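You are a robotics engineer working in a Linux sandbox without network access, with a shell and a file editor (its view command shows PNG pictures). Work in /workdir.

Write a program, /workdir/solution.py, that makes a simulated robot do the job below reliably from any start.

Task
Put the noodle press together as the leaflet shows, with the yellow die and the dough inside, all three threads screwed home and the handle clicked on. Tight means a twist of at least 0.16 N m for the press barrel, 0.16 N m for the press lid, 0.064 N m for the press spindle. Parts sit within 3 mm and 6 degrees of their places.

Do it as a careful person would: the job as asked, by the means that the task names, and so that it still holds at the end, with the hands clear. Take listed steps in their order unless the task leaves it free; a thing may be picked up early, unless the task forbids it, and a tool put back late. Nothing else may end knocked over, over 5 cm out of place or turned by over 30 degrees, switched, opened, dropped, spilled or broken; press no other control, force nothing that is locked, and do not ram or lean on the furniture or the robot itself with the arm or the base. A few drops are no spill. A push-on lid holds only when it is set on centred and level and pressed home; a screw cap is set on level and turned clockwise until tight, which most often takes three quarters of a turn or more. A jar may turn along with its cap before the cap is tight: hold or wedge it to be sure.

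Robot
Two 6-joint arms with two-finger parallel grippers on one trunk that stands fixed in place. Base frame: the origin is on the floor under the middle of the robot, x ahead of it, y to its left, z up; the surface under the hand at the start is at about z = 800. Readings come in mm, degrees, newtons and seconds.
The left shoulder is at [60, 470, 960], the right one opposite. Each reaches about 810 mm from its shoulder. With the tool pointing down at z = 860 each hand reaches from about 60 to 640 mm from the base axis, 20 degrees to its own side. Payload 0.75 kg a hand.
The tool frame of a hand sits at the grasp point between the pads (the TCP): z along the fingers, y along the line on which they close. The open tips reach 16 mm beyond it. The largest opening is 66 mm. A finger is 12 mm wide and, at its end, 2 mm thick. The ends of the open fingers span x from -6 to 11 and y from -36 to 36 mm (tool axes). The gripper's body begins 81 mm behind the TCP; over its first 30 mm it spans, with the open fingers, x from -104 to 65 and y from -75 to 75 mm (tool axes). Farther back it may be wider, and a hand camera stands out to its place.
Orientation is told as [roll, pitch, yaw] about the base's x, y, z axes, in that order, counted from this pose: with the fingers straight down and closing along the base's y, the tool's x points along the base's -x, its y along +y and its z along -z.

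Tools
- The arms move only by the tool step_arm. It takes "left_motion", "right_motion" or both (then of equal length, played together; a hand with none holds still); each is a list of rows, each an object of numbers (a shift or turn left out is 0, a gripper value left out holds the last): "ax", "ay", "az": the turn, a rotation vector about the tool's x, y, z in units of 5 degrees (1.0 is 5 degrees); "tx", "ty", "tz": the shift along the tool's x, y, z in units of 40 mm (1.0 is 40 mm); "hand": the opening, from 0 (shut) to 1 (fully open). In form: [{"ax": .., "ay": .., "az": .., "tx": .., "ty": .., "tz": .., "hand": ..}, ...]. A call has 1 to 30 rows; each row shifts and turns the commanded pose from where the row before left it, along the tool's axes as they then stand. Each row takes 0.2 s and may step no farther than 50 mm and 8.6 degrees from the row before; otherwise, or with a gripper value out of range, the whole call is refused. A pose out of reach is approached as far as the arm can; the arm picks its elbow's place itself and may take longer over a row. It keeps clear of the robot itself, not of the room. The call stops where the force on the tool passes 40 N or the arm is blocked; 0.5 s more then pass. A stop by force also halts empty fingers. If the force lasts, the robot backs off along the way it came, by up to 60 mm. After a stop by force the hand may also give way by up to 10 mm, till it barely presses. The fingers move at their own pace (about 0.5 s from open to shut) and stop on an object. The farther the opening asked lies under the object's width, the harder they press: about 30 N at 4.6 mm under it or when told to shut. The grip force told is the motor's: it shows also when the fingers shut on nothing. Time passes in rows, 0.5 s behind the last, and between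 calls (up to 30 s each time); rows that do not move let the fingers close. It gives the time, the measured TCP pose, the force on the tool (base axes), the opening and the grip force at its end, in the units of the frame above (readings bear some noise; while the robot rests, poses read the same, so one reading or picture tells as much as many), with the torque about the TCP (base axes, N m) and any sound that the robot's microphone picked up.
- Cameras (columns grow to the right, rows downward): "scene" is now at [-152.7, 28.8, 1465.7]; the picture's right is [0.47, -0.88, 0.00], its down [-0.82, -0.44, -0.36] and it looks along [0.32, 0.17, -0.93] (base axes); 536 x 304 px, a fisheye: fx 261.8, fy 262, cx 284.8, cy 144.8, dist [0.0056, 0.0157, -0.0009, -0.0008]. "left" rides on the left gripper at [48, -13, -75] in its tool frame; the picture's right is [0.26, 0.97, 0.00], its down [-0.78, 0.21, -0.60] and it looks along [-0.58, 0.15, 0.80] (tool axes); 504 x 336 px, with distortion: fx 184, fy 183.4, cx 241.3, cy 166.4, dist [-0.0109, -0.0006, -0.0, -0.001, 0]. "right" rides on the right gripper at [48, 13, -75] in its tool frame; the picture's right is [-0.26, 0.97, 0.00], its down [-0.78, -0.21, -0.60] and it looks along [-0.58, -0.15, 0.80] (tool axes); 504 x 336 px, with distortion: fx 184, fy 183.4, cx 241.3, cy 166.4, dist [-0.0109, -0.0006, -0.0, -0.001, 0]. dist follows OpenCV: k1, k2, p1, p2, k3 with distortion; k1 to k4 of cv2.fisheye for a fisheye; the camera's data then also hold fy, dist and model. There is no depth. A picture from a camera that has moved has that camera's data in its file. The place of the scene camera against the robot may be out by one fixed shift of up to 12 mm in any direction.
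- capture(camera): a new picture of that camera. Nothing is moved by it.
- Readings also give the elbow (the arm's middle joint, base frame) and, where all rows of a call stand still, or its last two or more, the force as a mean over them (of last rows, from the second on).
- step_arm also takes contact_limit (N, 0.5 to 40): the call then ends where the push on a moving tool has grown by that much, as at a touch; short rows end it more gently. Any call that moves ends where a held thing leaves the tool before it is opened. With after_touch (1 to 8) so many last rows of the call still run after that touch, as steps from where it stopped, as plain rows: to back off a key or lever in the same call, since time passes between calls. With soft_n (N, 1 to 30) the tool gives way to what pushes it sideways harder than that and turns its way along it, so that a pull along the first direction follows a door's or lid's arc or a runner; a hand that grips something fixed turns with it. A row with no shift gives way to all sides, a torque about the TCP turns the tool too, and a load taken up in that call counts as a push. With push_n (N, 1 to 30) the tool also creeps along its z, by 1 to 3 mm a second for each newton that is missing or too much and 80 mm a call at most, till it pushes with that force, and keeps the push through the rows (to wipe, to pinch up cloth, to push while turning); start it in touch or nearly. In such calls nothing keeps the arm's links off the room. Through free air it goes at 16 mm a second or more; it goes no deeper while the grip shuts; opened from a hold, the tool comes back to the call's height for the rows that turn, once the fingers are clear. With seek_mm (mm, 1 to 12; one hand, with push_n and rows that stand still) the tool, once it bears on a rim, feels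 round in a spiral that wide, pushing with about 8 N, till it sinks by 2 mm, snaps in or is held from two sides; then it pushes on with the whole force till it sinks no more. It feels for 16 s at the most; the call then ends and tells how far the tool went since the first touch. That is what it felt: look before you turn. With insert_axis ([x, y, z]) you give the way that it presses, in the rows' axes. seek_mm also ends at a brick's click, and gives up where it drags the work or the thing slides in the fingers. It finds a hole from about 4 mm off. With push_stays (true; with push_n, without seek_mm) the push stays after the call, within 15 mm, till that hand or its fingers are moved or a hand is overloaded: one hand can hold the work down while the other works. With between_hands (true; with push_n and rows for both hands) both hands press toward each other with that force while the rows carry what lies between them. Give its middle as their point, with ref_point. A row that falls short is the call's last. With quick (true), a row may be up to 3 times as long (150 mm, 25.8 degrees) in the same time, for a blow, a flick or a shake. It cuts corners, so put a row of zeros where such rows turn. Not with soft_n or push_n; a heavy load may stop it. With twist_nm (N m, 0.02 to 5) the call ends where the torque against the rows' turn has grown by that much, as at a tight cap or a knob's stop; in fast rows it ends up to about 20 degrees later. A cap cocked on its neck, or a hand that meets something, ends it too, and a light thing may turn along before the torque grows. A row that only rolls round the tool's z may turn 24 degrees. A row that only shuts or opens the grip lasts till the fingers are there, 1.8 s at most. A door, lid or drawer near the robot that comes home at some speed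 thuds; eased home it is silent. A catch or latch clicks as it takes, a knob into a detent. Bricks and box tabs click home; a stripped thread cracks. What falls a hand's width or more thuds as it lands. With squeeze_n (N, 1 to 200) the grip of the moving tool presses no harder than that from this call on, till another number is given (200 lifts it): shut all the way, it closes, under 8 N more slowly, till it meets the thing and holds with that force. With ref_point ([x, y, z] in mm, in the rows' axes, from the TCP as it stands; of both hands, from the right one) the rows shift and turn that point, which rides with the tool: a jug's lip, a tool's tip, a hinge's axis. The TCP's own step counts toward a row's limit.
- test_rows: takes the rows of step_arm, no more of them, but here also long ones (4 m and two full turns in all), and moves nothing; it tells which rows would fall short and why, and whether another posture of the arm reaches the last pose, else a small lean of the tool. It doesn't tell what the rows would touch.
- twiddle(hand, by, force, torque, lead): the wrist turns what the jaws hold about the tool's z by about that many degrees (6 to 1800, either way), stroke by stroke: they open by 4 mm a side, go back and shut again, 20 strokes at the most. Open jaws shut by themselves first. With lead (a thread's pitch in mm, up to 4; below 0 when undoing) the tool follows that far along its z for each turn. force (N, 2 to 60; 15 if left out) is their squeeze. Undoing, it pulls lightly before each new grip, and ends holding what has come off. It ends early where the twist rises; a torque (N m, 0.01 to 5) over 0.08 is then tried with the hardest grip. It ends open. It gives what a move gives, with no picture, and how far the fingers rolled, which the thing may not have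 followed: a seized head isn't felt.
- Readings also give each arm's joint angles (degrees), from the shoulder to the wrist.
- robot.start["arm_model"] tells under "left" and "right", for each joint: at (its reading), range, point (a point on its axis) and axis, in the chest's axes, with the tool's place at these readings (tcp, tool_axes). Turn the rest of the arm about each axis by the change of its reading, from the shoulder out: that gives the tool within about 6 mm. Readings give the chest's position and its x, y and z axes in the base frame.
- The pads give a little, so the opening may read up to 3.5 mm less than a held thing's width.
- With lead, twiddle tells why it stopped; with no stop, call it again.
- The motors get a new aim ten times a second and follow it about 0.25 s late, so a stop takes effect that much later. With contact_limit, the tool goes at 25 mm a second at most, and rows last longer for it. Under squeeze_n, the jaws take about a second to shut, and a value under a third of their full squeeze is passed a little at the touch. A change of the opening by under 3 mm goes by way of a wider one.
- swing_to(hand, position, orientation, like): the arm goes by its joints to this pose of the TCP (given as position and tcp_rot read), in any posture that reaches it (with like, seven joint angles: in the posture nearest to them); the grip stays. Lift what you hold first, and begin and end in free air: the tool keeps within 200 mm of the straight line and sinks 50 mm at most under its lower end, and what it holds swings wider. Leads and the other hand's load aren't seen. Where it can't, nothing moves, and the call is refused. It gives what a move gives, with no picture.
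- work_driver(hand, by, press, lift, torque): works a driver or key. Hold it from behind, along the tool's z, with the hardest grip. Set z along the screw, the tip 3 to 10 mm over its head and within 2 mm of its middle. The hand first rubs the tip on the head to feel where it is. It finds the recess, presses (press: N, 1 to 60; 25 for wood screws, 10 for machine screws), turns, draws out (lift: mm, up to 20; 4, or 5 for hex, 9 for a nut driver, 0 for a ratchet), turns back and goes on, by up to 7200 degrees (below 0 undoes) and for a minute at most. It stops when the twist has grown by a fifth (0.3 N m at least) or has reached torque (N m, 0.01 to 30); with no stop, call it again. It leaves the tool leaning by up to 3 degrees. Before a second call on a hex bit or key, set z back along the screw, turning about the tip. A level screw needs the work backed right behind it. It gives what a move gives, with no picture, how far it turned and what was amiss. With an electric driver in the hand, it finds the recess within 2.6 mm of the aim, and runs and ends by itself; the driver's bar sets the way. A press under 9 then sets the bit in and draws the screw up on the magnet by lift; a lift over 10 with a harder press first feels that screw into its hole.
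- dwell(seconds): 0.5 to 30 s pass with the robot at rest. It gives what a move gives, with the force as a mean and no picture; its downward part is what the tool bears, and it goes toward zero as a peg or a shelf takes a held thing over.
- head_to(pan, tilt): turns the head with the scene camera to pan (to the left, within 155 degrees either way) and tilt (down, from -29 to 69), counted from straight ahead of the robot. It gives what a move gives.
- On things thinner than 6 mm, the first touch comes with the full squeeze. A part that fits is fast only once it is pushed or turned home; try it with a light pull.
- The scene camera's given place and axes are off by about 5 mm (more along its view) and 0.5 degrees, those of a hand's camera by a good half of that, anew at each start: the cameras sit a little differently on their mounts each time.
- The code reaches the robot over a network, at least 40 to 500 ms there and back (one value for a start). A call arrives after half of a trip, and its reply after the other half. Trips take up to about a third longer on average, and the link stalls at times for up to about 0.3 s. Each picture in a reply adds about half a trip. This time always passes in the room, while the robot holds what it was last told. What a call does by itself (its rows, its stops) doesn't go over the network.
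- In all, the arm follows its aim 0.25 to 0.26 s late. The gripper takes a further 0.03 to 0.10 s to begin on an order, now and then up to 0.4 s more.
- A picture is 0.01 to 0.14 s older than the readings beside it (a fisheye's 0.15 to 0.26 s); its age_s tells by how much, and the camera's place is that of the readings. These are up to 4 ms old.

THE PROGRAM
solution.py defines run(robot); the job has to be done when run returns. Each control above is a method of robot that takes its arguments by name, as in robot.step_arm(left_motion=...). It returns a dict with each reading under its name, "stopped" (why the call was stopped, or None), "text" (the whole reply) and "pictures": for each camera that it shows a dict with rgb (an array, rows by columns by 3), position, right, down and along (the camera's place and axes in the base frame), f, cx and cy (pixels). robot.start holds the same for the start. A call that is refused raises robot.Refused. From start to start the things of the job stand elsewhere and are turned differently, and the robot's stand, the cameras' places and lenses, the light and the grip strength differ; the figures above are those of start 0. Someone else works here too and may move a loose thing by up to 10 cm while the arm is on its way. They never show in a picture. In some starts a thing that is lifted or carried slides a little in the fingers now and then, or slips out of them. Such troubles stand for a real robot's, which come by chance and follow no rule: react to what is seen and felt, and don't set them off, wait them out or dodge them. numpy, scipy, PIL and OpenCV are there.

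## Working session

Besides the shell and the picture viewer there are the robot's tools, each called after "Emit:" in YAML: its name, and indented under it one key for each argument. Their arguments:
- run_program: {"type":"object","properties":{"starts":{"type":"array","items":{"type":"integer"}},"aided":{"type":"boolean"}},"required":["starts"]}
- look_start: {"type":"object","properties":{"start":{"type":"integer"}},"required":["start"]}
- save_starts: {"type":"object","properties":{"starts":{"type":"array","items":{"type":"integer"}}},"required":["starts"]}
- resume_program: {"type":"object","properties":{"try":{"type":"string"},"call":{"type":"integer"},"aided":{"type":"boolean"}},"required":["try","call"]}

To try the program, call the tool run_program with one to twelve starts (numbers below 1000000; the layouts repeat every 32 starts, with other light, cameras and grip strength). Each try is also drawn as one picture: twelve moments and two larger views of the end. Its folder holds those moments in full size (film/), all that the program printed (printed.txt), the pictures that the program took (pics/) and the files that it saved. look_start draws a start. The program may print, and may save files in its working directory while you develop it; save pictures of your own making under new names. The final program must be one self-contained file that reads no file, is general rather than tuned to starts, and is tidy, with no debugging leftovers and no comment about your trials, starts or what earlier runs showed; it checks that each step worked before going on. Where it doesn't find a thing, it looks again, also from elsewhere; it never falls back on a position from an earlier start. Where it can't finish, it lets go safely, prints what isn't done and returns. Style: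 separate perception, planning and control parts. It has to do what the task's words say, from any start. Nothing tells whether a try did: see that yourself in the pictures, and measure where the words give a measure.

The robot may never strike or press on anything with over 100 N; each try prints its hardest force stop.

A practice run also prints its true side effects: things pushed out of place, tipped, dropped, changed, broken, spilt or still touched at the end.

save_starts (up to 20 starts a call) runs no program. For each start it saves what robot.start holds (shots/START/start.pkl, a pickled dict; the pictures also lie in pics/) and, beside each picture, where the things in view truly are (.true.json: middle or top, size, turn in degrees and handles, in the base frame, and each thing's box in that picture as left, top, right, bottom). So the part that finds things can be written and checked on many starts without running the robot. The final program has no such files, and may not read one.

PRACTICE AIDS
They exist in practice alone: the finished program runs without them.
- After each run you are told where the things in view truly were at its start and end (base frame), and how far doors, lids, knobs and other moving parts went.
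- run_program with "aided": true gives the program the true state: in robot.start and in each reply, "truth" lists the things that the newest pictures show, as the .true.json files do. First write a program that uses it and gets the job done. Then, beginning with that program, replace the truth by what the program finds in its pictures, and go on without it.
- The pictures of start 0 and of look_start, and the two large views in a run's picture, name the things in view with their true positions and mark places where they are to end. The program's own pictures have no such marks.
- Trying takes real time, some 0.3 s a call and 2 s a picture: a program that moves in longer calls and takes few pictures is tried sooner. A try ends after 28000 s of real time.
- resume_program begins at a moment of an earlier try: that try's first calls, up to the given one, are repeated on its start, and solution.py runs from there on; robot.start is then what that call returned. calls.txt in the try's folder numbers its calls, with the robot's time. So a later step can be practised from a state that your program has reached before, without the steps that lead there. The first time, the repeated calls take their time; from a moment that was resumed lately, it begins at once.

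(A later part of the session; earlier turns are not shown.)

Emit:
run_program:
  starts: [153,154,155,156,157,158,159,160,161,162,163,168]
  aided: true

```text
start 153: the program ran to its end; ended at 996 s after 467 calls; force stops 0; side effects: none; picture: runs/036_start153/film.png
truly, at the start (base frame, mm): noodle press stand middle [479.0, 63.0, 841.0], turned -93.0 degrees; yellow noodle die middle [363.0, 265.0, 814.0], turned 87.0 degrees; dough log middle [483.0, 231.0, 835.0], turned -80.0 degrees; press piston middle [399.0, 342.0, 822.0], turned -162.0 degrees; press barrel middle [475.0, -368.0, 850.0], turned 135.0 degrees; press lid middle [554.0, -205.0, 825.0], turned -127.0 degrees; press spindle middle [365.0, -13.0, 846.0], turned -3.0 degrees; press handle middle [381.0, -220.0, 826.0], turned -98.0 degrees; blue noodle die middle [423.0, 268.0, 818.0], turned -91.0 degrees; white draining board middle [475.0, -175.0, 820.0], turned -90.0 degrees; white draining board middle [469.0, 342.0, 805.0], turned -91.0 degrees
truly, at the end (base frame, mm): noodle press stand middle [400.0, 113.0, 841.0], turned -90.0 degrees; press piston middle [401.0, 114.0, 954.0], turned -40.0 degrees; press barrel middle [400.0, 113.0, 920.0], turned 121.0 degrees; press lid middle [400.0, 113.0, 974.0], turned -141.0 degrees; press spindle middle [365.0, -13.0, 846.0], turned -3.0 degrees; press handle middle [381.0, -220.0, 826.0], turned -98.0 degrees; blue noodle die middle [421.0, 268.0, 818.0], turned -92.0 degrees; white draining board middle [469.0, 342.0, 805.0], turned -91.0 degrees; green noodle die middle [426.0, 418.0, 818.0], turned -91.0 degrees; white draining board middle [475.0, -175.0, 820.0], turned -90.0 degrees; large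 folded baking paper sheet middle [682.0, 25.0, 800.0], its own corners [[603.0, -155.0, 800.0], [603.0, -155.0, 800.0], [602.0, 205.0, 800.0], [602.0, 205.0, 800.0]], 52% lying open; noodle press leaflet middle [690.0, 435.0, 933.0], turned -90.0 degrees
truly, parts that move: kettle switch turns from 0 (shut) to 14 (open) degrees: 0 at the start, 0 to 0 on the way, 0 at the end; kettle lid turns from 0 (shut) to 82 (open) degrees: -0 at the start, -0 to -0 on the way, -0 at the end; kitchen scale tare button slides from 0 (shut) to 2 (open) mm: -0 at the start, -0 to -0 on the way, -0 at the end; left wide cupboard door turns from 0 (shut) to 108 (open) degrees: 0 at the start, 0 to 0 on the way, 0 at the end; top drawer slides from 0 (shut) to 595 (open) mm: 0 at the start, 0 to 0 on the way, 0 at the end; second drawer slides from 0 (shut) to 595 (open) mm: 0 at the start, 0 to 0 on the way, 0 at the end; carton flap turns from 0 (shut) to 170 (open) degrees: 0 at the start, 0 to 0 on the way, 0 at the end
[558] piston: the arm was stopped on its way
[645] piston: the fingers did not close on it as they should
[679] piston: the fingers did not close on it as they should
[724] piston: it is no longer where it was
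cut short

start 154: the program ran to its end; ended at 1003 s after 450 calls; force stops 0; side effects: none; picture: runs/036_start154/film.png
truly, at the start (base frame, mm): noodle press stand middle [335.0, 120.0, 841.0], turned -90.0 degrees; yellow noodle die middle [237.0, 358.0, 818.0], turned 151.0 degrees; dough log middle [216.0, 146.0, 825.0], turned -152.0 degrees; press piston middle [473.0, 98.0, 812.0], turned 111.0 degrees; press barrel middle [508.0, 223.0, 850.0], turned -166.0 degrees; press lid middle [263.0, -49.0, 823.0], turned -136.0 degrees; press spindle middle [566.0, 121.0, 811.0], turned -23.0 degrees; press handle middle [252.0, -205.0, 826.0], turned -96.0 degrees; white draining board middle [341.0, -159.0, 820.0], turned -97.0 degrees; noodle press leaflet middle [533.0, 503.0, 933.0], turned -90.0 degrees; white draining board middle [325.0, 365.0, 805.0], turned -90.0 degrees; blue noodle die middle [280.0, 290.0, 818.0], turned -90.0 degrees; green noodle die middle [280.0, 440.0, 818.0], turned -90.0 degrees; large folded baking paper sheet middle [533.0, 75.0, 800.0], its own corners [[454.0, -105.0, 800.0], [454.0, -105.0, 800.0], [452.0, 255.0, 800.0], [452.0, 255.0, 800.0]], 52% lying open; kettle lid middle [751.0, 334.0, 1015.0], turned to -0.0 degrees (shut 0.0, open 82.0); kettle switch middle [653.0, 282.0, 838.0], turned to 0.0 degrees (shut 0.0, open 14.0)
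truly, at the end (base frame, mm): noodle press stand middle [335.0, 120.0, 841.0], turned -90.0 degrees; press piston middle [336.0, 119.0, 954.0], turned 36.0 degrees; press barrel middle [335.0, 120.0, 920.0], turned -1.0 degrees; press lid middle [335.0, 120.0, 974.0], turned 98.0 degrees; press spindle middle [566.0, 121.0, 811.0], turned -23.0 degrees; press handle middle [252.0, -205.0, 826.0], turned -96.0 degrees; blue noodle die middle [280.0, 290.0, 818.0], turned -90.0 degrees; large folded baking paper sheet middle [533.0, 75.0, 800.0], its own corners [[454.0, -105.0, 800.0], [454.0, -105.0, 800.0], [453.0, 255.0, 800.0], [453.0, 255.0, 800.0]], 52% lying open; white draining board middle [325.0, 365.0, 805.0], turned -90.0 degrees; white draining board middle [341.0, -159.0, 820.0], turned -97.0 degrees; green noodle die middle [280.0, 440.0, 818.0], turned -90.0 degrees; kettle switch middle [653.0, 282.0, 838.0], turned to 0.0 degrees (shut 0.0, open 14.0)
truly, parts that move: kettle lid turns from 0 (shut) to 82 (open) degrees: -0 at the start, -0 to -0 on the way, -0 at the end; kettle switch turns from 0 (shut) to 14 (open) degrees: 0 at the start, 0 to 0 on the way, 0 at the end; kitchen scale tare button slides from 0 (shut) to 2 (open) mm: -0 at the start, -0 to -0 on the way, -0 at the end
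[232] barrel: it slipped out of the fingers
[784] lid: it cannot be set on the way it is held
cut short

start 155: the program ran to its end; ended at 1161 s after 505 calls; force stops 0; side effects: none; picture: runs/036_start155/film.png
truly, at the start (base frame, mm): noodle press stand middle [318.0, 169.0, 841.0], turned -46.0 degrees; yellow noodle die middle [318.0, 413.0, 818.0], turned -137.0 degrees; dough log middle [402.0, 337.0, 835.0], turned 15.0 degrees; press piston middle [214.0, 372.0, 818.0], turned 173.0 degrees; press barrel middle [360.0, -28.0, 860.0], turned -37.0 degrees; press lid middle [413.0, -115.0, 825.0], turned 85.0 degrees; press spindle middle [221.0, -122.0, 846.0], turned 135.0 degrees; press handle middle [329.0, -148.0, 826.0], turned -67.0 degrees; white draining board middle [325.0, -75.0, 820.0], turned -90.0 degrees; blue noodle die middle [280.0, 340.0, 818.0], turned -90.0 degrees; white draining board middle [325.0, 415.0, 805.0], turned -90.0 degrees; noodle press leaflet middle [540.0, 535.0, 933.0], turned -90.0 degrees; kettle switch middle [653.0, 333.0, 838.0], turned to 0.0 degrees (shut 0.0, open 14.0); green noodle die middle [280.0, 490.0, 818.0], turned -90.0 degrees; kettle lid middle [751.0, 385.0, 1015.0], turned to -0.0 degrees (shut 0.0, open 82.0); large folded baking paper sheet middle [532.0, 125.0, 800.0], its own corners [[453.0, -55.0, 800.0], [453.0, -55.0, 800.0], [452.0, 305.0, 800.0], [452.0, 305.0, 800.0]], 52% lying open
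truly, at the end (base frame, mm): noodle press stand middle [318.0, 169.0, 841.0], turned -46.0 degrees; press piston middle [319.0, 169.0, 954.0], turned -160.0 degrees; press barrel middle [318.0, 169.0, 920.0], turned 16.0 degrees; press lid middle [318.0, 169.0, 974.0], turned 84.0 degrees; press spindle middle [221.0, -122.0, 846.0], turned 135.0 degrees; press handle middle [329.0, -148.0, 826.0], turned -67.0 degrees; blue noodle die middle [280.0, 340.0, 818.0], turned -90.0 degrees; large folded baking paper sheet middle [532.0, 125.0, 800.0], its own corners [[453.0, -55.0, 800.0], [453.0, -55.0, 800.0], [452.0, 305.0, 800.0], [452.0, 305.0, 800.0]], 52% lying open; white draining board middle [325.0, -75.0, 820.0], turned -90.0 degrees; white draining board middle [325.0, 415.0, 805.0], turned -90.0 degrees; green noodle die middle [280.0, 490.0, 818.0], turned -90.0 degrees; noodle press leaflet middle [540.0, 535.0, 933.0], turned -90.0 degrees
truly, parts that move: kettle switch turns from 0 (shut) to 14 (open) degrees: 0 at the start, 0 to 0 on the way, 0 at the end; kettle lid turns from 0 (shut) to 82 (open) degrees: -0 at the start, -0 to -0 on the way, -0 at the end; kitchen scale tare button slides from 0 (shut) to 2 (open) mm: -0 at the start, -0 to -0 on the way, -0 at the end; carton flap turns from 0 (shut) to 170 (open) degrees: 0 at the start, 0 to 0 on the way, 0 at the end; right wide cupboard door turns from 0 (shut) to 108 (open) degrees: 0 at the start, 0 to 0 on the way, 0 at the end
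[534] piston: the fingers did not close on it as they should
[605] piston: it is no longer where it was
[671] piston: there is no way for the arm
[692] piston: it cannot be set on the way it is held
[961] lid: there is no way for the arm
[981] lid: it cannot be set on the way it is held
cut short

start 156: the program ran to its end; ended at 980 s after 510 calls; force stops 0; side effects: none; picture: runs/036_start156/film.png
truly, at the start (base frame, mm): noodle press stand middle [382.0, 68.0, 841.0], turned 0.0 degrees; yellow noodle die middle [376.0, 197.0, 814.0], turned 68.0 degrees; dough log middle [380.0, 296.0, 835.0], turned 165.0 degrees; press piston middle [252.0, 293.0, 817.0], turned 46.0 degrees; press barrel middle [326.0, -150.0, 860.0], turned 90.0 degrees; press lid middle [446.0, -283.0, 821.0], turned 17.0 degrees; press spindle middle [278.0, -327.0, 846.0], turned -37.0 degrees; press handle middle [440.0, -171.0, 826.0], turned 20.0 degrees; white draining board middle [353.0, -154.0, 820.0], turned -90.0 degrees; blue noodle die middle [317.0, 253.0, 818.0], turned -96.0 degrees; white draining board middle [370.0, 323.0, 805.0], turned -96.0 degrees; green noodle die middle [334.0, 402.0, 818.0], turned -96.0 degrees; large folded baking paper sheet middle [582.0, 25.0, 800.0], its own corners [[503.0, -155.0, 800.0], [503.0, -155.0, 800.0], [502.0, 205.0, 800.0], [502.0, 205.0, 800.0]], 52% lying open; noodle press leaflet middle [590.0, 435.0, 933.0], turned -90.0 degrees; kettle switch middle [703.0, 233.0, 838.0], turned to 0.0 degrees (shut 0.0, open 14.0)
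truly, at the end (base frame, mm): noodle press stand middle [328.0, 67.0, 841.0], turned 1.0 degrees; press barrel middle [328.0, 67.0, 920.0], turned 31.0 degrees; press lid middle [328.0, 67.0, 974.0], turned 101.0 degrees; press spindle middle [328.0, 67.0, 1013.0], turned -87.0 degrees; press handle middle [328.0, 67.0, 1061.0], turned 49.0 degrees; green noodle die middle [334.0, 402.0, 818.0], turned -96.0 degrees; white draining board middle [370.0, 323.0, 805.0], turned -96.0 degrees; blue noodle die middle [317.0, 253.0, 818.0], turned -96.0 degrees; noodle press leaflet middle [590.0, 435.0, 933.0], turned -90.0 degrees
truly, parts that move: kettle switch turns from 0 (shut) to 14 (open) degrees: 0 at the start, 0 to 0 on the way, 0 at the end; kettle lid turns from 0 (shut) to 82 (open) degrees: -0 at the start, -0 to -0 on the way, -0 at the end; kitchen scale tare button slides from 0 (shut) to 2 (open) mm: -0 at the start, -0 to -0 on the way, -0 at the end; top drawer slides from 0 (shut) to 595 (open) mm: 0 at the start, 0 to 0 on the way, 0 at the end; left wide cupboard door turns from 0 (shut) to 108 (open) degrees: 0 at the start, 0 to 0 on the way, 0 at the end; second drawer slides from 0 (shut) to 595 (open) mm: 0 at the start, 0 to 0 on the way, 0 at the end
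[980] The press is put together.

start 157: the program ran to its end; ended at 1149 s after 574 calls; force stops 0; side effects: none; picture: runs/036_start157/film.png
truly, at the start (base frame, mm): noodle press stand middle [434.0, 107.0, 841.0], turned -90.0 degrees; yellow noodle die middle [488.0, 235.0, 814.0], turned -109.0 degrees; dough log middle [343.0, 370.0, 835.0], turned -170.0 degrees; press piston middle [491.0, 438.0, 822.0], turned 79.0 degrees; press barrel middle [539.0, -311.0, 826.0], turned -165.0 degrees; press lid middle [409.0, -250.0, 823.0], turned -99.0 degrees; press spindle middle [318.0, 172.0, 846.0], turned 124.0 degrees; press handle middle [354.0, -112.0, 826.0], turned 68.0 degrees; blue noodle die middle [383.0, 287.0, 818.0], turned -92.0 degrees; white draining board middle [429.0, 361.0, 805.0], turned -92.0 degrees; white draining board middle [436.0, -125.0, 820.0], turned -94.0 degrees; green noodle die middle [386.0, 437.0, 818.0], turned -92.0 degrees; large folded baking paper sheet middle [632.0, 75.0, 800.0], its own corners [[553.0, -105.0, 800.0], [553.0, -105.0, 800.0], [552.0, 255.0, 800.0], [552.0, 255.0, 800.0]], 52% lying open; noodle press leaflet middle [640.0, 485.0, 933.0], turned -90.0 degrees
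truly, at the end (base frame, mm): noodle press stand middle [371.0, 115.0, 841.0], turned -90.0 degrees; press barrel middle [371.0, 115.0, 920.0], turned 8.0 degrees; press lid middle [371.0, 115.0, 974.0], turned 56.0 degrees; press spindle middle [371.0, 115.0, 1013.0], turned 127.0 degrees; press handle middle [371.0, 115.0, 1061.0], turned 90.0 degrees; green noodle die middle [386.0, 437.0, 818.0], turned -92.0 degrees; blue noodle die middle [383.0, 287.0, 818.0], turned -92.0 degrees; white draining board middle [429.0, 361.0, 805.0], turned -92.0 degrees; noodle press leaflet middle [640.0, 485.0, 933.0], turned -90.0 degrees
truly, parts that move: kitchen scale tare button slides from 0 (shut) to 2 (open) mm: -0 at the start, -0 to -0 on the way, -0 at the end; kettle switch turns from 0 (shut) to 14 (open) degrees: 0 at the start, 0 to 0 on the way, 0 at the end; kettle lid turns from 0 (shut) to 82 (open) degrees: -0 at the start, -0 to -0 on the way, -0 at the end; top drawer slides from 0 (shut) to 595 (open) mm: 0 at the start, 0 to 0 on the way, 0 at the end; carton flap turns from 0 (shut) to 170 (open) degrees: 0 at the start, 0 to 0 on the way, 0 at the end; second drawer slides from 0 (shut) to 595 (open) mm: 0 at the start, 0 to 0 on the way, 0 at the end; left wide cupboard door turns from 0 (shut) to 108 (open) degrees: 0 at the start, 0 to 0 on the way, 0 at the end
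[1149] The press is put together.

start 158: the program ran to its end; ended at 2420 s after 900 calls; force stops 0; side effects: open roll was pushed out of place; noodle spindle is still touched; picture: runs/036_start158/film.png
truly, at the start (base frame, mm): noodle press stand middle [468.0, 54.0, 841.0], turned 16.0 degrees; yellow noodle die middle [366.0, 186.0, 808.0], turned 177.0 degrees; dough log middle [532.0, 234.0, 835.0], turned 7.0 degrees; press piston middle [501.0, 415.0, 822.0], turned -159.0 degrees; press barrel middle [386.0, -187.0, 860.0], turned 161.0 degrees; press lid middle [655.0, -303.0, 815.0], turned 104.0 degrees; press spindle middle [457.0, -166.0, 856.0], turned 92.0 degrees; press handle middle [528.0, -307.0, 816.0], turned -74.0 degrees; white draining board middle [475.0, -175.0, 820.0], turned -90.0 degrees; blue noodle die middle [430.0, 272.0, 818.0], turned -91.0 degrees; white draining board middle [476.0, 347.0, 805.0], turned -91.0 degrees; green noodle die middle [432.0, 422.0, 818.0], turned -91.0 degrees; large folded baking paper sheet middle [682.0, 25.0, 800.0], its own corners [[603.0, -155.0, 800.0], [603.0, -155.0, 800.0], [602.0, 205.0, 800.0], [602.0, 205.0, 800.0]], 52% lying open
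truly, at the end (base frame, mm): noodle press stand middle [336.0, 115.0, 758.0], turned -9.0 degrees; press barrel middle [265.0, 125.0, 792.0], turned -131.0 degrees; press lid middle [218.0, 133.0, 816.0], turned 99.0 degrees; press spindle middle [165.0, 141.0, 841.0], turned 65.0 degrees; press handle middle [528.0, -307.0, 816.0], turned -74.0 degrees; green noodle die middle [432.0, 422.0, 818.0], turned -91.0 degrees; blue noodle die middle [430.0, 272.0, 818.0], turned -91.0 degrees; white draining board middle [476.0, 347.0, 805.0], turned -91.0 degrees; dish cloth middle [249.0, 775.0, 811.0], its own corners [[196.0, 809.0, 801.0], [181.0, 741.0, 803.0], [276.0, 664.0, 803.0], [355.0, 872.0, 801.0]], 51% lying open
truly, parts that move: kettle switch turns from 0 (shut) to 14 (open) degrees: 0 at the start, 0 to 0 on the way, 0 at the end; kettle lid turns from 0 (shut) to 82 (open) degrees: -0 at the start, -0 to -0 on the way, -0 at the end; top drawer slides from 0 (shut) to 595 (open) mm: 0 at the start, 0 to 0 on the way, 0 at the end; kitchen scale tare button slides from 0 (shut) to 2 (open) mm: -0 at the start, -0 to -0 on the way, -0 at the end; right wide cupboard door turns from 0 (shut) to 108 (open) degrees: 0 at the start, 0 to 0 on the way, 0 at the end; left wide cupboard door turns from 0 (shut) to 108 (open) degrees: 0 at the start, 0 to 0 on the way, 0 at the end; carton flap turns from 0 (shut) to 170 (open) degrees: 0 at the start, 0 to 0 on the way, 0 at the end; second drawer slides from 0 (shut) to 595 (open) mm: 0 at the start, 0 to 0 on the way, 0 at the end
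[1008] spindle: it slipped out of the fingers
[1152] spindle: the spindle is not to be seen
[1302] spindle: the spindle is not to be seen
[1456] spindle: the spindle is not to be seen
[1608] spindle: the spindle is not to be seen
[1761] spindle: the spindle is not to be seen
[1916] spindle: the spindle is not to be seen
[2068] spindle: the spindle is not to be seen
[2222] spindle: the spindle is not to be seen
[2378] spindle: the spindle is not to be seen
[2420] Not done: spindle, handle

start 159: the program ran to its end; ended at 1025 s after 506 calls; force stops 0; side effects: none; picture: runs/036_start159/film.png
truly, at the start (base frame, mm): noodle press stand middle [353.0, 93.0, 841.0], turned -177.0 degrees; yellow noodle die middle [310.0, 415.0, 818.0], turned -36.0 degrees; dough log middle [495.0, 122.0, 825.0], turned 171.0 degrees; press piston middle [360.0, 220.0, 812.0], turned -15.0 degrees; press barrel middle [372.0, -37.0, 860.0], turned 168.0 degrees; press lid middle [486.0, -135.0, 822.0], turned 93.0 degrees; press spindle middle [257.0, -184.0, 846.0], turned 28.0 degrees; press handle middle [335.0, -142.0, 826.0], turned -57.0 degrees; white draining board middle [375.0, -125.0, 820.0], turned -90.0 degrees; blue noodle die middle [330.0, 337.0, 818.0], turned -90.0 degrees; large folded baking paper sheet middle [583.0, 75.0, 800.0], its own corners [[503.0, -105.0, 800.0], [503.0, -105.0, 800.0], [502.0, 255.0, 800.0], [502.0, 255.0, 800.0]], 52% lying open; white draining board middle [375.0, 412.0, 805.0], turned -90.0 degrees; unwrapped baking paper roll middle [715.0, -165.0, 825.0], turned 0.0 degrees
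truly, at the end (base frame, mm): noodle press stand middle [353.0, 92.0, 841.0], turned -177.0 degrees; press barrel middle [353.0, 92.0, 920.0], turned 119.0 degrees; press lid middle [353.0, 92.0, 974.0], turned 125.0 degrees; press spindle middle [353.0, 92.0, 1013.0], turned 50.0 degrees; press handle middle [353.0, 92.0, 1061.0], turned -178.0 degrees; green noodle die middle [331.0, 487.0, 818.0], turned -90.0 degrees; blue noodle die middle [330.0, 337.0, 818.0], turned -90.0 degrees; white draining board middle [375.0, 412.0, 805.0], turned -90.0 degrees; noodle press leaflet middle [590.0, 485.0, 933.0], turned -90.0 degrees
truly, parts that move: kitchen scale tare button slides from 0 (shut) to 2 (open) mm: -0 at the start, -0 to -0 on the way, -0 at the end; kettle switch turns from 0 (shut) to 14 (open) degrees: 0 at the start, 0 to 0 on the way, 0 at the end; left wide cupboard door turns from 0 (shut) to 108 (open) degrees: 0 at the start, 0 to 0 on the way, 0 at the end; top drawer slides from 0 (shut) to 595 (open) mm: 0 at the start, 0 to 0 on the way, 0 at the end; kettle lid turns from 0 (shut) to 82 (open) degrees: -0 at the start, -0 to -0 on the way, -0 at the end; right wide cupboard door turns from 0 (shut) to 108 (open) degrees: 0 at the start, 0 to 0 on the way, 0 at the end; second drawer slides from 0 (shut) to 595 (open) mm: 0 at the start, 0 to 0 on the way, 0 at the end
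[1025] The press is put together.

start 160: the program ran to its end; ended at 1104 s after 480 calls; force stops 0; side effects: none; picture: runs/036_start160/film.png
truly, at the start (base frame, mm): noodle press stand middle [346.0, 167.0, 841.0], turned -85.0 degrees; yellow noodle die middle [230.0, 424.0, 818.0], turned -53.0 degrees; dough log middle [345.0, 279.0, 821.0], turned 4.0 degrees; press piston middle [508.0, 213.0, 812.0], turned 88.0 degrees; press barrel middle [520.0, -5.0, 826.0], turned 91.0 degrees; press lid middle [230.0, 20.0, 824.0], turned -58.0 degrees; press spindle middle [232.0, 177.0, 846.0], turned -171.0 degrees; press handle middle [256.0, -151.0, 826.0], turned 32.0 degrees; blue noodle die middle [269.0, 348.0, 818.0], turned -88.0 degrees; white draining board middle [311.0, 424.0, 805.0], turned -88.0 degrees; green noodle die middle [263.0, 497.0, 818.0], turned -88.0 degrees; noodle press leaflet middle [533.0, 526.0, 933.0], turned -92.0 degrees; carton flap middle [702.0, -490.0, 824.0], turned to 0.0 degrees (shut 0.0, open 170.0); full tissue pack middle [661.0, -296.0, 836.0]; food bag carton middle [780.0, -439.0, 826.0], turned -147.0 degrees
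truly, at the end (base frame, mm): noodle press stand middle [346.0, 167.0, 841.0], turned -85.0 degrees; press piston middle [345.0, 167.0, 954.0], turned 91.0 degrees; press barrel middle [346.0, 167.0, 920.0], turned 126.0 degrees; press lid middle [346.0, 167.0, 974.0], turned -170.0 degrees; press spindle middle [232.0, 177.0, 846.0], turned -171.0 degrees; press handle middle [256.0, -151.0, 826.0], turned 32.0 degrees; blue noodle die middle [256.0, 342.0, 818.0], turned -81.0 degrees; large folded baking paper sheet middle [530.0, 125.0, 800.0], its own corners [[449.0, -55.0, 800.0], [449.0, -55.0, 800.0], [452.0, 305.0, 800.0], [452.0, 305.0, 800.0]], 51% lying open; white draining board middle [332.0, -68.0, 820.0], turned -91.0 degrees; white draining board middle [311.0, 424.0, 805.0], turned -88.0 degrees; kettle switch middle [653.0, 333.0, 838.0], turned to 0.0 degrees (shut 0.0, open 14.0); green noodle die middle [263.0, 498.0, 818.0], turned -88.0 degrees; noodle press leaflet middle [534.0, 528.0, 933.0], turned -91.0 degrees
truly, parts that move: carton flap turns from 0 (shut) to 170 (open) degrees: 0 at the start, 0 to 0 on the way, 0 at the end; kitchen scale tare button slides from 0 (shut) to 2 (open) mm: -0 at the start, -0 to -0 on the way, -0 at the end; kettle switch turns from 0 (shut) to 14 (open) degrees: 0 at the start, 0 to 0 on the way, 0 at the end; kettle lid turns from 0 (shut) to 82 (open) degrees: -0 at the start, -0 to -0 on the way, -0 at the end
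[587] dough: the arm was stopped on its way
[918] lid: it cannot be set on the way it is held
cut short

start 161: the program ran to its end; ended at 1050 s after 515 calls; force stops 0; side effects: none; picture: runs/036_start161/film.png
truly, at the start (base frame, mm): noodle press stand middle [455.0, 198.0, 841.0], turned -88.0 degrees; yellow noodle die middle [460.0, 578.0, 808.0], turned -80.0 degrees; dough log middle [322.0, 280.0, 825.0], turned 102.0 degrees; press piston middle [335.0, 137.0, 812.0], turned -154.0 degrees; press barrel middle [586.0, -12.0, 850.0], turned 34.0 degrees; press lid middle [445.0, -212.0, 821.0], turned 68.0 degrees; press spindle middle [387.0, 67.0, 846.0], turned -150.0 degrees; press handle middle [311.0, -148.0, 816.0], turned 100.0 degrees; white draining board middle [425.0, -75.0, 820.0], turned -90.0 degrees; blue noodle die middle [380.0, 340.0, 818.0], turned -90.0 degrees; white draining board middle [425.0, 415.0, 805.0], turned -90.0 degrees; green noodle die middle [380.0, 490.0, 818.0], turned -90.0 degrees; large folded baking paper sheet middle [632.0, 125.0, 800.0], its own corners [[553.0, -55.0, 800.0], [553.0, -55.0, 800.0], [552.0, 305.0, 800.0], [552.0, 305.0, 800.0]], 52% lying open
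truly, at the end (base frame, mm): noodle press stand middle [455.0, 198.0, 841.0], turned -88.0 degrees; press barrel middle [455.0, 198.0, 920.0], turned -167.0 degrees; press lid middle [455.0, 198.0, 974.0], turned 127.0 degrees; press spindle middle [455.0, 198.0, 1013.0], turned -161.0 degrees; press handle middle [455.0, 198.0, 1061.0], turned 92.0 degrees; green noodle die middle [380.0, 490.0, 818.0], turned -90.0 degrees; blue noodle die middle [380.0, 340.0, 818.0], turned -90.0 degrees; white draining board middle [425.0, 415.0, 805.0], turned -90.0 degrees
truly, parts that move: kitchen scale tare button slides from 0 (shut) to 2 (open) mm: -0 at the start, -0 to -0 on the way, -0 at the end; kettle switch turns from 0 (shut) to 14 (open) degrees: 0 at the start, 0 to 0 on the way, 0 at the end; kettle lid turns from 0 (shut) to 82 (open) degrees: -0 at the start, -0 to -0 on the way, -0 at the end; left wide cupboard door turns from 0 (shut) to 108 (open) degrees: 0 at the start, 0 to 0 on the way, 0 at the end; top drawer slides from 0 (shut) to 595 (open) mm: 0 at the start, 0 to 0 on the way, 0 at the end; right wide cupboard door turns from 0 (shut) to 108 (open) degrees: 0 at the start, 0 to 0 on the way, 0 at the end; second drawer slides from 0 (shut) to 595 (open) mm: 0 at the start, 0 to 0 on the way, 0 at the end
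[1050] The press is put together.

start 162: the program ran to its end; ended at 1241 s after 589 calls; force stops 0; side effects: none; picture: runs/036_start162/film.png
truly, at the start (base frame, mm): noodle press stand middle [385.0, 121.0, 841.0], turned -93.0 degrees; yellow noodle die middle [544.0, 110.0, 808.0], turned -94.0 degrees; dough log middle [285.0, 359.0, 835.0], turned -129.0 degrees; press piston middle [268.0, 128.0, 812.0], turned 99.0 degrees; press barrel middle [540.0, -8.0, 850.0], turned 170.0 degrees; press lid middle [426.0, -257.0, 822.0], turned -168.0 degrees; press spindle middle [257.0, -65.0, 846.0], turned 24.0 degrees; press handle middle [312.0, -224.0, 826.0], turned 72.0 degrees; white draining board middle [375.0, -125.0, 820.0], turned -90.0 degrees; blue noodle die middle [330.0, 290.0, 818.0], turned -90.0 degrees; white draining board middle [375.0, 365.0, 805.0], turned -90.0 degrees; green noodle die middle [330.0, 440.0, 818.0], turned -90.0 degrees; large folded baking paper sheet middle [582.0, 75.0, 800.0], its own corners [[503.0, -105.0, 800.0], [503.0, -105.0, 800.0], [502.0, 255.0, 800.0], [502.0, 255.0, 800.0]], 52% lying open; noodle press leaflet middle [590.0, 485.0, 933.0], turned -90.0 degrees
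truly, at the end (base frame, mm): noodle press stand middle [321.0, 111.0, 841.0], turned -93.0 degrees; press barrel middle [321.0, 111.0, 920.0], turned 161.0 degrees; press lid middle [321.0, 111.0, 974.0], turned 18.0 degrees; press spindle middle [321.0, 111.0, 1013.0], turned -33.0 degrees; press handle middle [321.0, 111.0, 1061.0], turned -94.0 degrees; green noodle die middle [330.0, 440.0, 818.0], turned -90.0 degrees; white draining board middle [375.0, 365.0, 805.0], turned -90.0 degrees; blue noodle die middle [330.0, 290.0, 818.0], turned -90.0 degrees; noodle press leaflet middle [590.0, 485.0, 933.0], turned -90.0 degrees
truly, parts that move: kitchen scale tare button slides from 0 (shut) to 2 (open) mm: -0 at the start, -0 to -0 on the way, -0 at the end; kettle switch turns from 0 (shut) to 14 (open) degrees: 0 at the start, 0 to 0 on the way, 0 at the end; kettle lid turns from 0 (shut) to 82 (open) degrees: -0 at the start, -0 to -0 on the way, -0 at the end; left wide cupboard door turns from 0 (shut) to 108 (open) degrees: 0 at the start, 0 to 0 on the way, 0 at the end; right wide cupboard door turns from 0 (shut) to 108 (open) degrees: 0 at the start, 0 to 0 on the way, 0 at the end; top drawer slides from 0 (shut) to 595 (open) mm: 0 at the start, 0 to 0 on the way, 0 at the end; carton flap turns from 0 (shut) to 170 (open) degrees: 0 at the start, 0 to 0 on the way, 0 at the end; second drawer slides from 0 (shut) to 595 (open) mm: 0 at the start, 0 to 0 on the way, 0 at the end
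[192] die: the press is not where it was
[1241] The press is put together.

start 163: the program ran to its end; ended at 921 s after 491 calls; force stops 0; side effects: none; picture: runs/036_start163/film.png
truly, at the start (base frame, mm): noodle press stand middle [343.0, 161.0, 841.0], turned -99.0 degrees; yellow noodle die middle [233.0, 456.0, 818.0], turned 126.0 degrees; dough log middle [372.0, 347.0, 835.0], turned -60.0 degrees; press piston middle [216.0, 225.0, 812.0], turned -168.0 degrees; press barrel middle [406.0, -36.0, 860.0], turned -33.0 degrees; press lid middle [297.0, -210.0, 825.0], turned 40.0 degrees; press spindle middle [498.0, 187.0, 846.0], turned -5.0 degrees; press handle middle [215.0, 37.0, 816.0], turned 104.0 degrees; noodle press leaflet middle [540.0, 535.0, 933.0], turned -90.0 degrees; white draining board middle [308.0, 459.0, 805.0], turned -88.0 degrees; blue noodle die middle [266.0, 382.0, 818.0], turned -88.0 degrees; green noodle die middle [260.0, 532.0, 818.0], turned -88.0 degrees; carton flap middle [702.0, -490.0, 824.0], turned to 0.0 degrees (shut 0.0, open 170.0); full tissue pack middle [661.0, -296.0, 836.0]; kettle switch middle [653.0, 333.0, 838.0], turned to 0.0 degrees (shut 0.0, open 14.0); kettle lid middle [751.0, 385.0, 1015.0], turned to -0.0 degrees (shut 0.0, open 82.0)
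truly, at the end (base frame, mm): noodle press stand middle [343.0, 161.0, 841.0], turned -99.0 degrees; press barrel middle [343.0, 161.0, 920.0], turned -44.0 degrees; press lid middle [343.0, 161.0, 974.0], turned 153.0 degrees; press spindle middle [343.0, 161.0, 1013.0], turned -29.0 degrees; press handle middle [343.0, 161.0, 1061.0], turned -98.0 degrees; green noodle die middle [260.0, 532.0, 818.0], turned -88.0 degrees; blue noodle die middle [266.0, 382.0, 818.0], turned -88.0 degrees; white draining board middle [308.0, 459.0, 805.0], turned -88.0 degrees; noodle press leaflet middle [540.0, 535.0, 933.0], turned -90.0 degrees
truly, parts that move: carton flap turns from 0 (shut) to 170 (open) degrees: 0 at the start, 0 to 0 on the way, 0 at the end; kettle switch turns from 0 (shut) to 14 (open) degrees: 0 at the start, 0 to 0 on the way, 0 at the end; kettle lid turns from 0 (shut) to 82 (open) degrees: -0 at the start, -0 to -0 on the way, -0 at the end; kitchen scale tare button slides from 0 (shut) to 2 (open) mm: -0 at the start, -0 to -0 on the way, -0 at the end; right wide cupboard door turns from 0 (shut) to 108 (open) degrees: 0 at the start, 0 to 0 on the way, 0 at the end
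[168] die: the fingers did not close on it as they should
[920] The press is put together.

start 168: the program ran to its end; ended at 1226 s after 525 calls; force stops 0; side effects: none; picture: runs/036_start168/film.png
truly, at the start (base frame, mm): noodle press stand middle [339.0, 65.0, 841.0], turned 5.0 degrees; yellow noodle die middle [350.0, 256.0, 818.0], turned -48.0 degrees; dough log middle [354.0, 327.0, 835.0], turned -76.0 degrees; press piston middle [327.0, 431.0, 822.0], turned -95.0 degrees; press barrel middle [365.0, -76.0, 860.0], turned 136.0 degrees; press lid middle [487.0, -131.0, 816.0], turned -10.0 degrees; press spindle middle [417.0, -218.0, 856.0], turned -127.0 degrees; press handle middle [260.0, -246.0, 826.0], turned -104.0 degrees; white draining board middle [325.0, -175.0, 820.0], turned -90.0 degrees; blue noodle die middle [262.0, 251.0, 818.0], turned -91.0 degrees; large folded baking paper sheet middle [532.0, 25.0, 800.0], its own corners [[453.0, -155.0, 800.0], [453.0, -155.0, 800.0], [452.0, 205.0, 800.0], [452.0, 205.0, 800.0]], 52% lying open; white draining board middle [309.0, 325.0, 805.0], turned -91.0 degrees; green noodle die middle [266.0, 401.0, 818.0], turned -91.0 degrees; kitchen scale tare button middle [677.0, -109.0, 819.0], slid to -0.0 (shut 0.0, open 2.0); unwrapped baking paper roll middle [665.0, -215.0, 825.0], turned 0.0 degrees; noodle press leaflet middle [531.0, 426.0, 933.0], turned -88.0 degrees
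truly, at the end (base frame, mm): noodle press stand middle [339.0, 65.0, 841.0], turned 5.0 degrees; press barrel middle [339.0, 65.0, 920.0], turned 138.0 degrees; press lid middle [339.0, 65.0, 974.0], turned 59.0 degrees; press spindle middle [339.0, 65.0, 1013.0], turned -9.0 degrees; press handle middle [339.0, 65.0, 1061.0], turned -129.0 degrees; green noodle die middle [266.0, 401.0, 818.0], turned -91.0 degrees; noodle press leaflet middle [531.0, 426.0, 933.0], turned -88.0 degrees; white draining board middle [309.0, 325.0, 805.0], turned -91.0 degrees; blue noodle die middle [262.0, 251.0, 818.0], turned -91.0 degrees; white draining board middle [325.0, -175.0, 820.0], turned -90.0 degrees
truly, parts that move: kitchen scale tare button slides from 0 (shut) to 2 (open) mm: -0 at the start, -0 to -0 on the way, -0 at the end; kettle switch turns from 0 (shut) to 14 (open) degrees: 0 at the start, 0 to 0 on the way, 0 at the end; kettle lid turns from 0 (shut) to 82 (open) degrees: -0 at the start, -0 to -0 on the way, -0 at the end
[172] die: it is no longer where it was
[493] dough: it slipped out of the fingers
[1226] The press is put together.
```

```bash
cd /workdir; W=170 dev/s 036_start158 '> carry_out spindle' 'PRINT 1008' 60 | grep -v '^sight rel\|^stroke'; grep -n 'dragging' runs/036_start158/log.txt | cut -c1-150; grep -B14 -A3 'PRINT 1008' runs/036_start158/log.txt | cut -c1-250
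```

```text
> carry_out spindle t=889.9
dragging now 1.63 stay 
@100 examine spindle r60 s0.78 [458.5 -162.9 855.3] t1 T[457 -166 856] t0 y92 z10
direct 2.11 left w26 lean50 tool-tilt50 hd-53
@101 refine pick n1 s0.76 sh1.00 d[-0.7 1 1.9 0 0.8 0] 
refine pick n3 s0.77 sh1.00 d[0.3 -0.3 -0.7 -0.3 -0.5 0] 
approach True [0 0.1 -0.5 -0.1 -0.1 0] 
@102 refit_held spindle s0.67 sh0.93 d[0.2 -1.6 1.1 -1 0.5 -0] [458.6 -161 897.2] t1 T[457 -164 895] t2 y92 z49 
dragging now 1.63 stay 
> set_on spindle t=939.3
@103 refit_held spindle s0.60 sh0.92 d[0.5 -0.6 1.4 -0.3 -0.2 -0] [400.9 106.8 1064.6] t1 T[401 103 1063] t1 y81 z217 
find_press s0.77 sh0.47 d[1.7 0.7 2.1 0.3 -0.3 0.5]
@104 refit_held spindle s0.62 sh0.92 d[0.7 0.5 -0.3 0.3 -0.5 -0] [404.8 105.5 1040.4] t1 T[405 102 1039] t1 y82 z193 
find_press s0.77 sh0.41 d[0.2 -0.2 0.8 0.6 -0.3 -0]
lower 189.7 (to 180) miss[0.6 -0.9] touch[399 96.7 1058.7] 
@105 refit_held spindle s0.59 sh0.87 d[-0.4 0.5 -0.4 0.4 0.2 0] [397.2 97.6 1035.8] t0 T[397 94 1035] t1 y81 z189 
find_press s0.78 sh0.43 d[0 0.8 1.5 -0.3 -0.5 0.7]
lower 186.5 (to 180) miss[0.6 0.5] touch[404.6 101.5 1058.5] 
@106 refit_held spindle s0.58 sh0.87 d[1.7 0.2 0.3 0.1 -0.9 0] [403.8 104.9 1033.4] t1 T[404 101 1033] t0 y78 z187 
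find_press s0.73 sh0.41 d[1.4 0 3 0.7 -0.4 0.2]
lower 189.5 (to 180) miss[1.3 -2.3] touch[406.6 98.9 1060] 
@107 refit_held spindle s0.57 sh0.90 d[2.8 0 -2.4 0 -1.4 -0] [404.1 103 1034] t1 T[405 99 1033] t1 y74 z187 
find_press s0.74 sh0.42 d[0.7 -0.6 3.4 1.3 -0.4 0.4]
lower 190.5 (to 180) miss[2.1 -3.8] touch[407.1 97.2 1063.8] 
@108 refit_held spindle s0.56 sh0.90 d[2.1 0 -3.3 0 -1.1 -0] [404.6 102.1 1034.3] t2 T[405 98 1033] t1 y74 z187 
find_press s0.76 sh0.43 d[1.1 0.3 2.6 0.5 -0.1 0.6]
lower 190.8 (to 180) miss[1.1 -3.1] touch[408.1 95.2 1066.9] 
@109 refit_held spindle s0.53 sh0.88 d[2.7 -0.1 -3.5 0 -1.8 -0] [405 99.3 1034] t2 T[406 96 1034] t1 y73 z188 
find_press s0.77 sh0.46 d[0.3 -0.9 2.5 1.2 0 0.2]
PRINT 1008.3 spindle: it slipped out of the fingers
> carry_out spindle t=1012.2
dragging now 1.74 stay 
@111 examine spindle r60 s0.00 [403 94.8 848.8] t2 T[404 100 1033] t0 y68 z187
examine spindle r110 s0.00 [403 94.8 848.8] t2 T[404 100 1033] t0 y68 z187
@120 find spindle s0.28 [764.1 -101.6 815.6] t87 T[404 100 1033] t0 y68 z187
@130 find spindle s0.31 [822.6 -523.3 811.2] t92 T[404 100 1032] t0 y50 z186
__init__ edge 336
PRINT 1152 spindle: the spindle is not to be seen
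> carry_out spindle t=1186
dragging now 1.74 stay 
@139 find spindle s0.25 [815.6 -97.6 816.4] t85 T[404 100 1032] t0 y50 z186
@149 find spindle s0.25 [876.9 -554.1 811.4] t95 T[405 100 1032] t0 y59 z186
__init__ edge 336
PRINT 1302.2 spindle: the spindle is not to be seen
> carry_out spindle t=1335.9
dragging now 1.74 stay 
@158 find spindle s0.21 [810.6 -102.2 819.7] t81 T[405 100 1032] t0 y59 z186
@168 find spindle s0.18 [735.6 -356.7 813.3] t88 T[405 100 1032] t0 y59 z186
__init__ edge 336
PRINT 1455.9 spindle: the spindle is not to be seen
> carry_out spindle t=1489.9
dragging now 1.74 stay 
@177 find spindle s0.21 [816.3 -331.6 816.7] t83 T[405 100 1032] t0 y59 z186
94:dragging now 12.15 by [-27.5  12.5   0. ] 9.68 right w43.4 lean30 tool-tilt30 hd61 across0.08 cpu1.0
121:dragging now 1.37 stay 
145:dragging now 1.37 stay 
316:dragging now 1.62 stay 
368:dragging now 1.64 stay 
429:dragging now 1.66 stay 
492:dragging now 1.66 stay 
622:dragging now 1.63 stay 
648:dragging now 1.63 stay 
736:dragging now 1.74 stay 
799:dragging now 1.74 stay 
853:dragging now 1.74 stay 
906:dragging now 1.74 stay 
961:dragging now 1.74 stay 
1015:dragging now 1.74 stay 
1068:dragging now 1.74 stay 
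1123:dragging now 1.74 stay 
1178:dragging now 1.74 stay 
bears True z1072.6 
lower 190.8 (to 180) miss[ 1.1 -3.1] touch[ 408.1   95.2 1066.9] 
  #467 capture left 109
refit_held spindle s0.53 sh0.88 d[ 2.7 -0.1 -3.5 -0.  -1.8 -0. ] [ 405.    99.3 1034. ] t2 T[ 406   96 1034] t1 y73 z188 
find_press s0.77 sh0.46 d[ 0.3 -0.9  2.5  1.2  0.   0.2] at[404.6 103.3] y12.5 T[404 100 843] t1 y12 z0 
sight rel[ -1.3   0.3 187. ] t0.8 
  #468 1001.1 step {'left_mo': 1} [405.4, 104.9, 1079.5] [8.4, 54.0, 127.2] F [-0.9, 1.9, -11.5] T [0.08, 0.08, 0.08] o 24.5 21.1  
  #469 1002.2 step {'left_mo': 2} [405.4, 104.2, 1079.9] [8.0, 54.3, 126.8] F [0.1, 0.8, -15.8] T [0.19, 0.09, -0.09] o 24.5 21.1  
  #470 1003.1 step {'left_mo': 1} [405.7, 103.3, 1080.9] [9.6, 54.7, 128.6] F [0.3, 2.2, -11.9] T [0.2, 0.13, -0.06] o 24.8 20.9  
  #471 1004.4 step {'left_mo': 1} [402.8, 95.9, 1103.3] [8.5, 58.0, 127.6] F [0.3, -0.5, 0.2] T [-0.01, -0.04, 0.03] o 0.0 15.0 stopped in row 1 (left hand): the held thing left the tool; the commanded pose is now the measured one 
  #472 1006.5 step {'left_mo': 11, 'contact': 4} [404.2, 97.9, 1091.8] [9.0, 56.7, 128.1] F [-2.6, 0.4, -0.4] T [-0.04, -0.09, 0.06] o 0.0 15.1 stopped in row 4 (left hand): the force on the tool changed by as much as was asked; the commanded pose no
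  #473 1007.4 step {'left_mo': 1} [405.0, 97.0, 1091.4] [9.3, 56.4, 128.5] F [-4.1, 3.5, 9.5] T [0.13, 0.03, -0.05] o 0.0 15.1  
  #474 1008.3 step {'left_mo': 1} [405.2, 97.0, 1091.2] [9.2, 56.1, 128.7] F [-3.5, 1.3, 7.9] T [-0.01, -0.07, 0.04] o 0.0 14.9  
bears True z1084.6 
PRINT 1008.3 spindle: it slipped out of the fingers
> recover 
  #475 1009.5 dwel {'seconds': 0.5} [405.1, 96.9, 1091.3] [9.2, 56.0, 128.6] F [-3.3, 2.9, 6.9] T [-0.01, -0.05, 0.08] o 0.0 15.2  
  #476 1010.9 step {'left_mo': 3} [393.9, 119.3, 1108.3] [9.2, 55.8, 128.5] F [2.8, -2.5, 0.0] T [-0.06, -0.04, 0.07] o 0.0 15.3  
```

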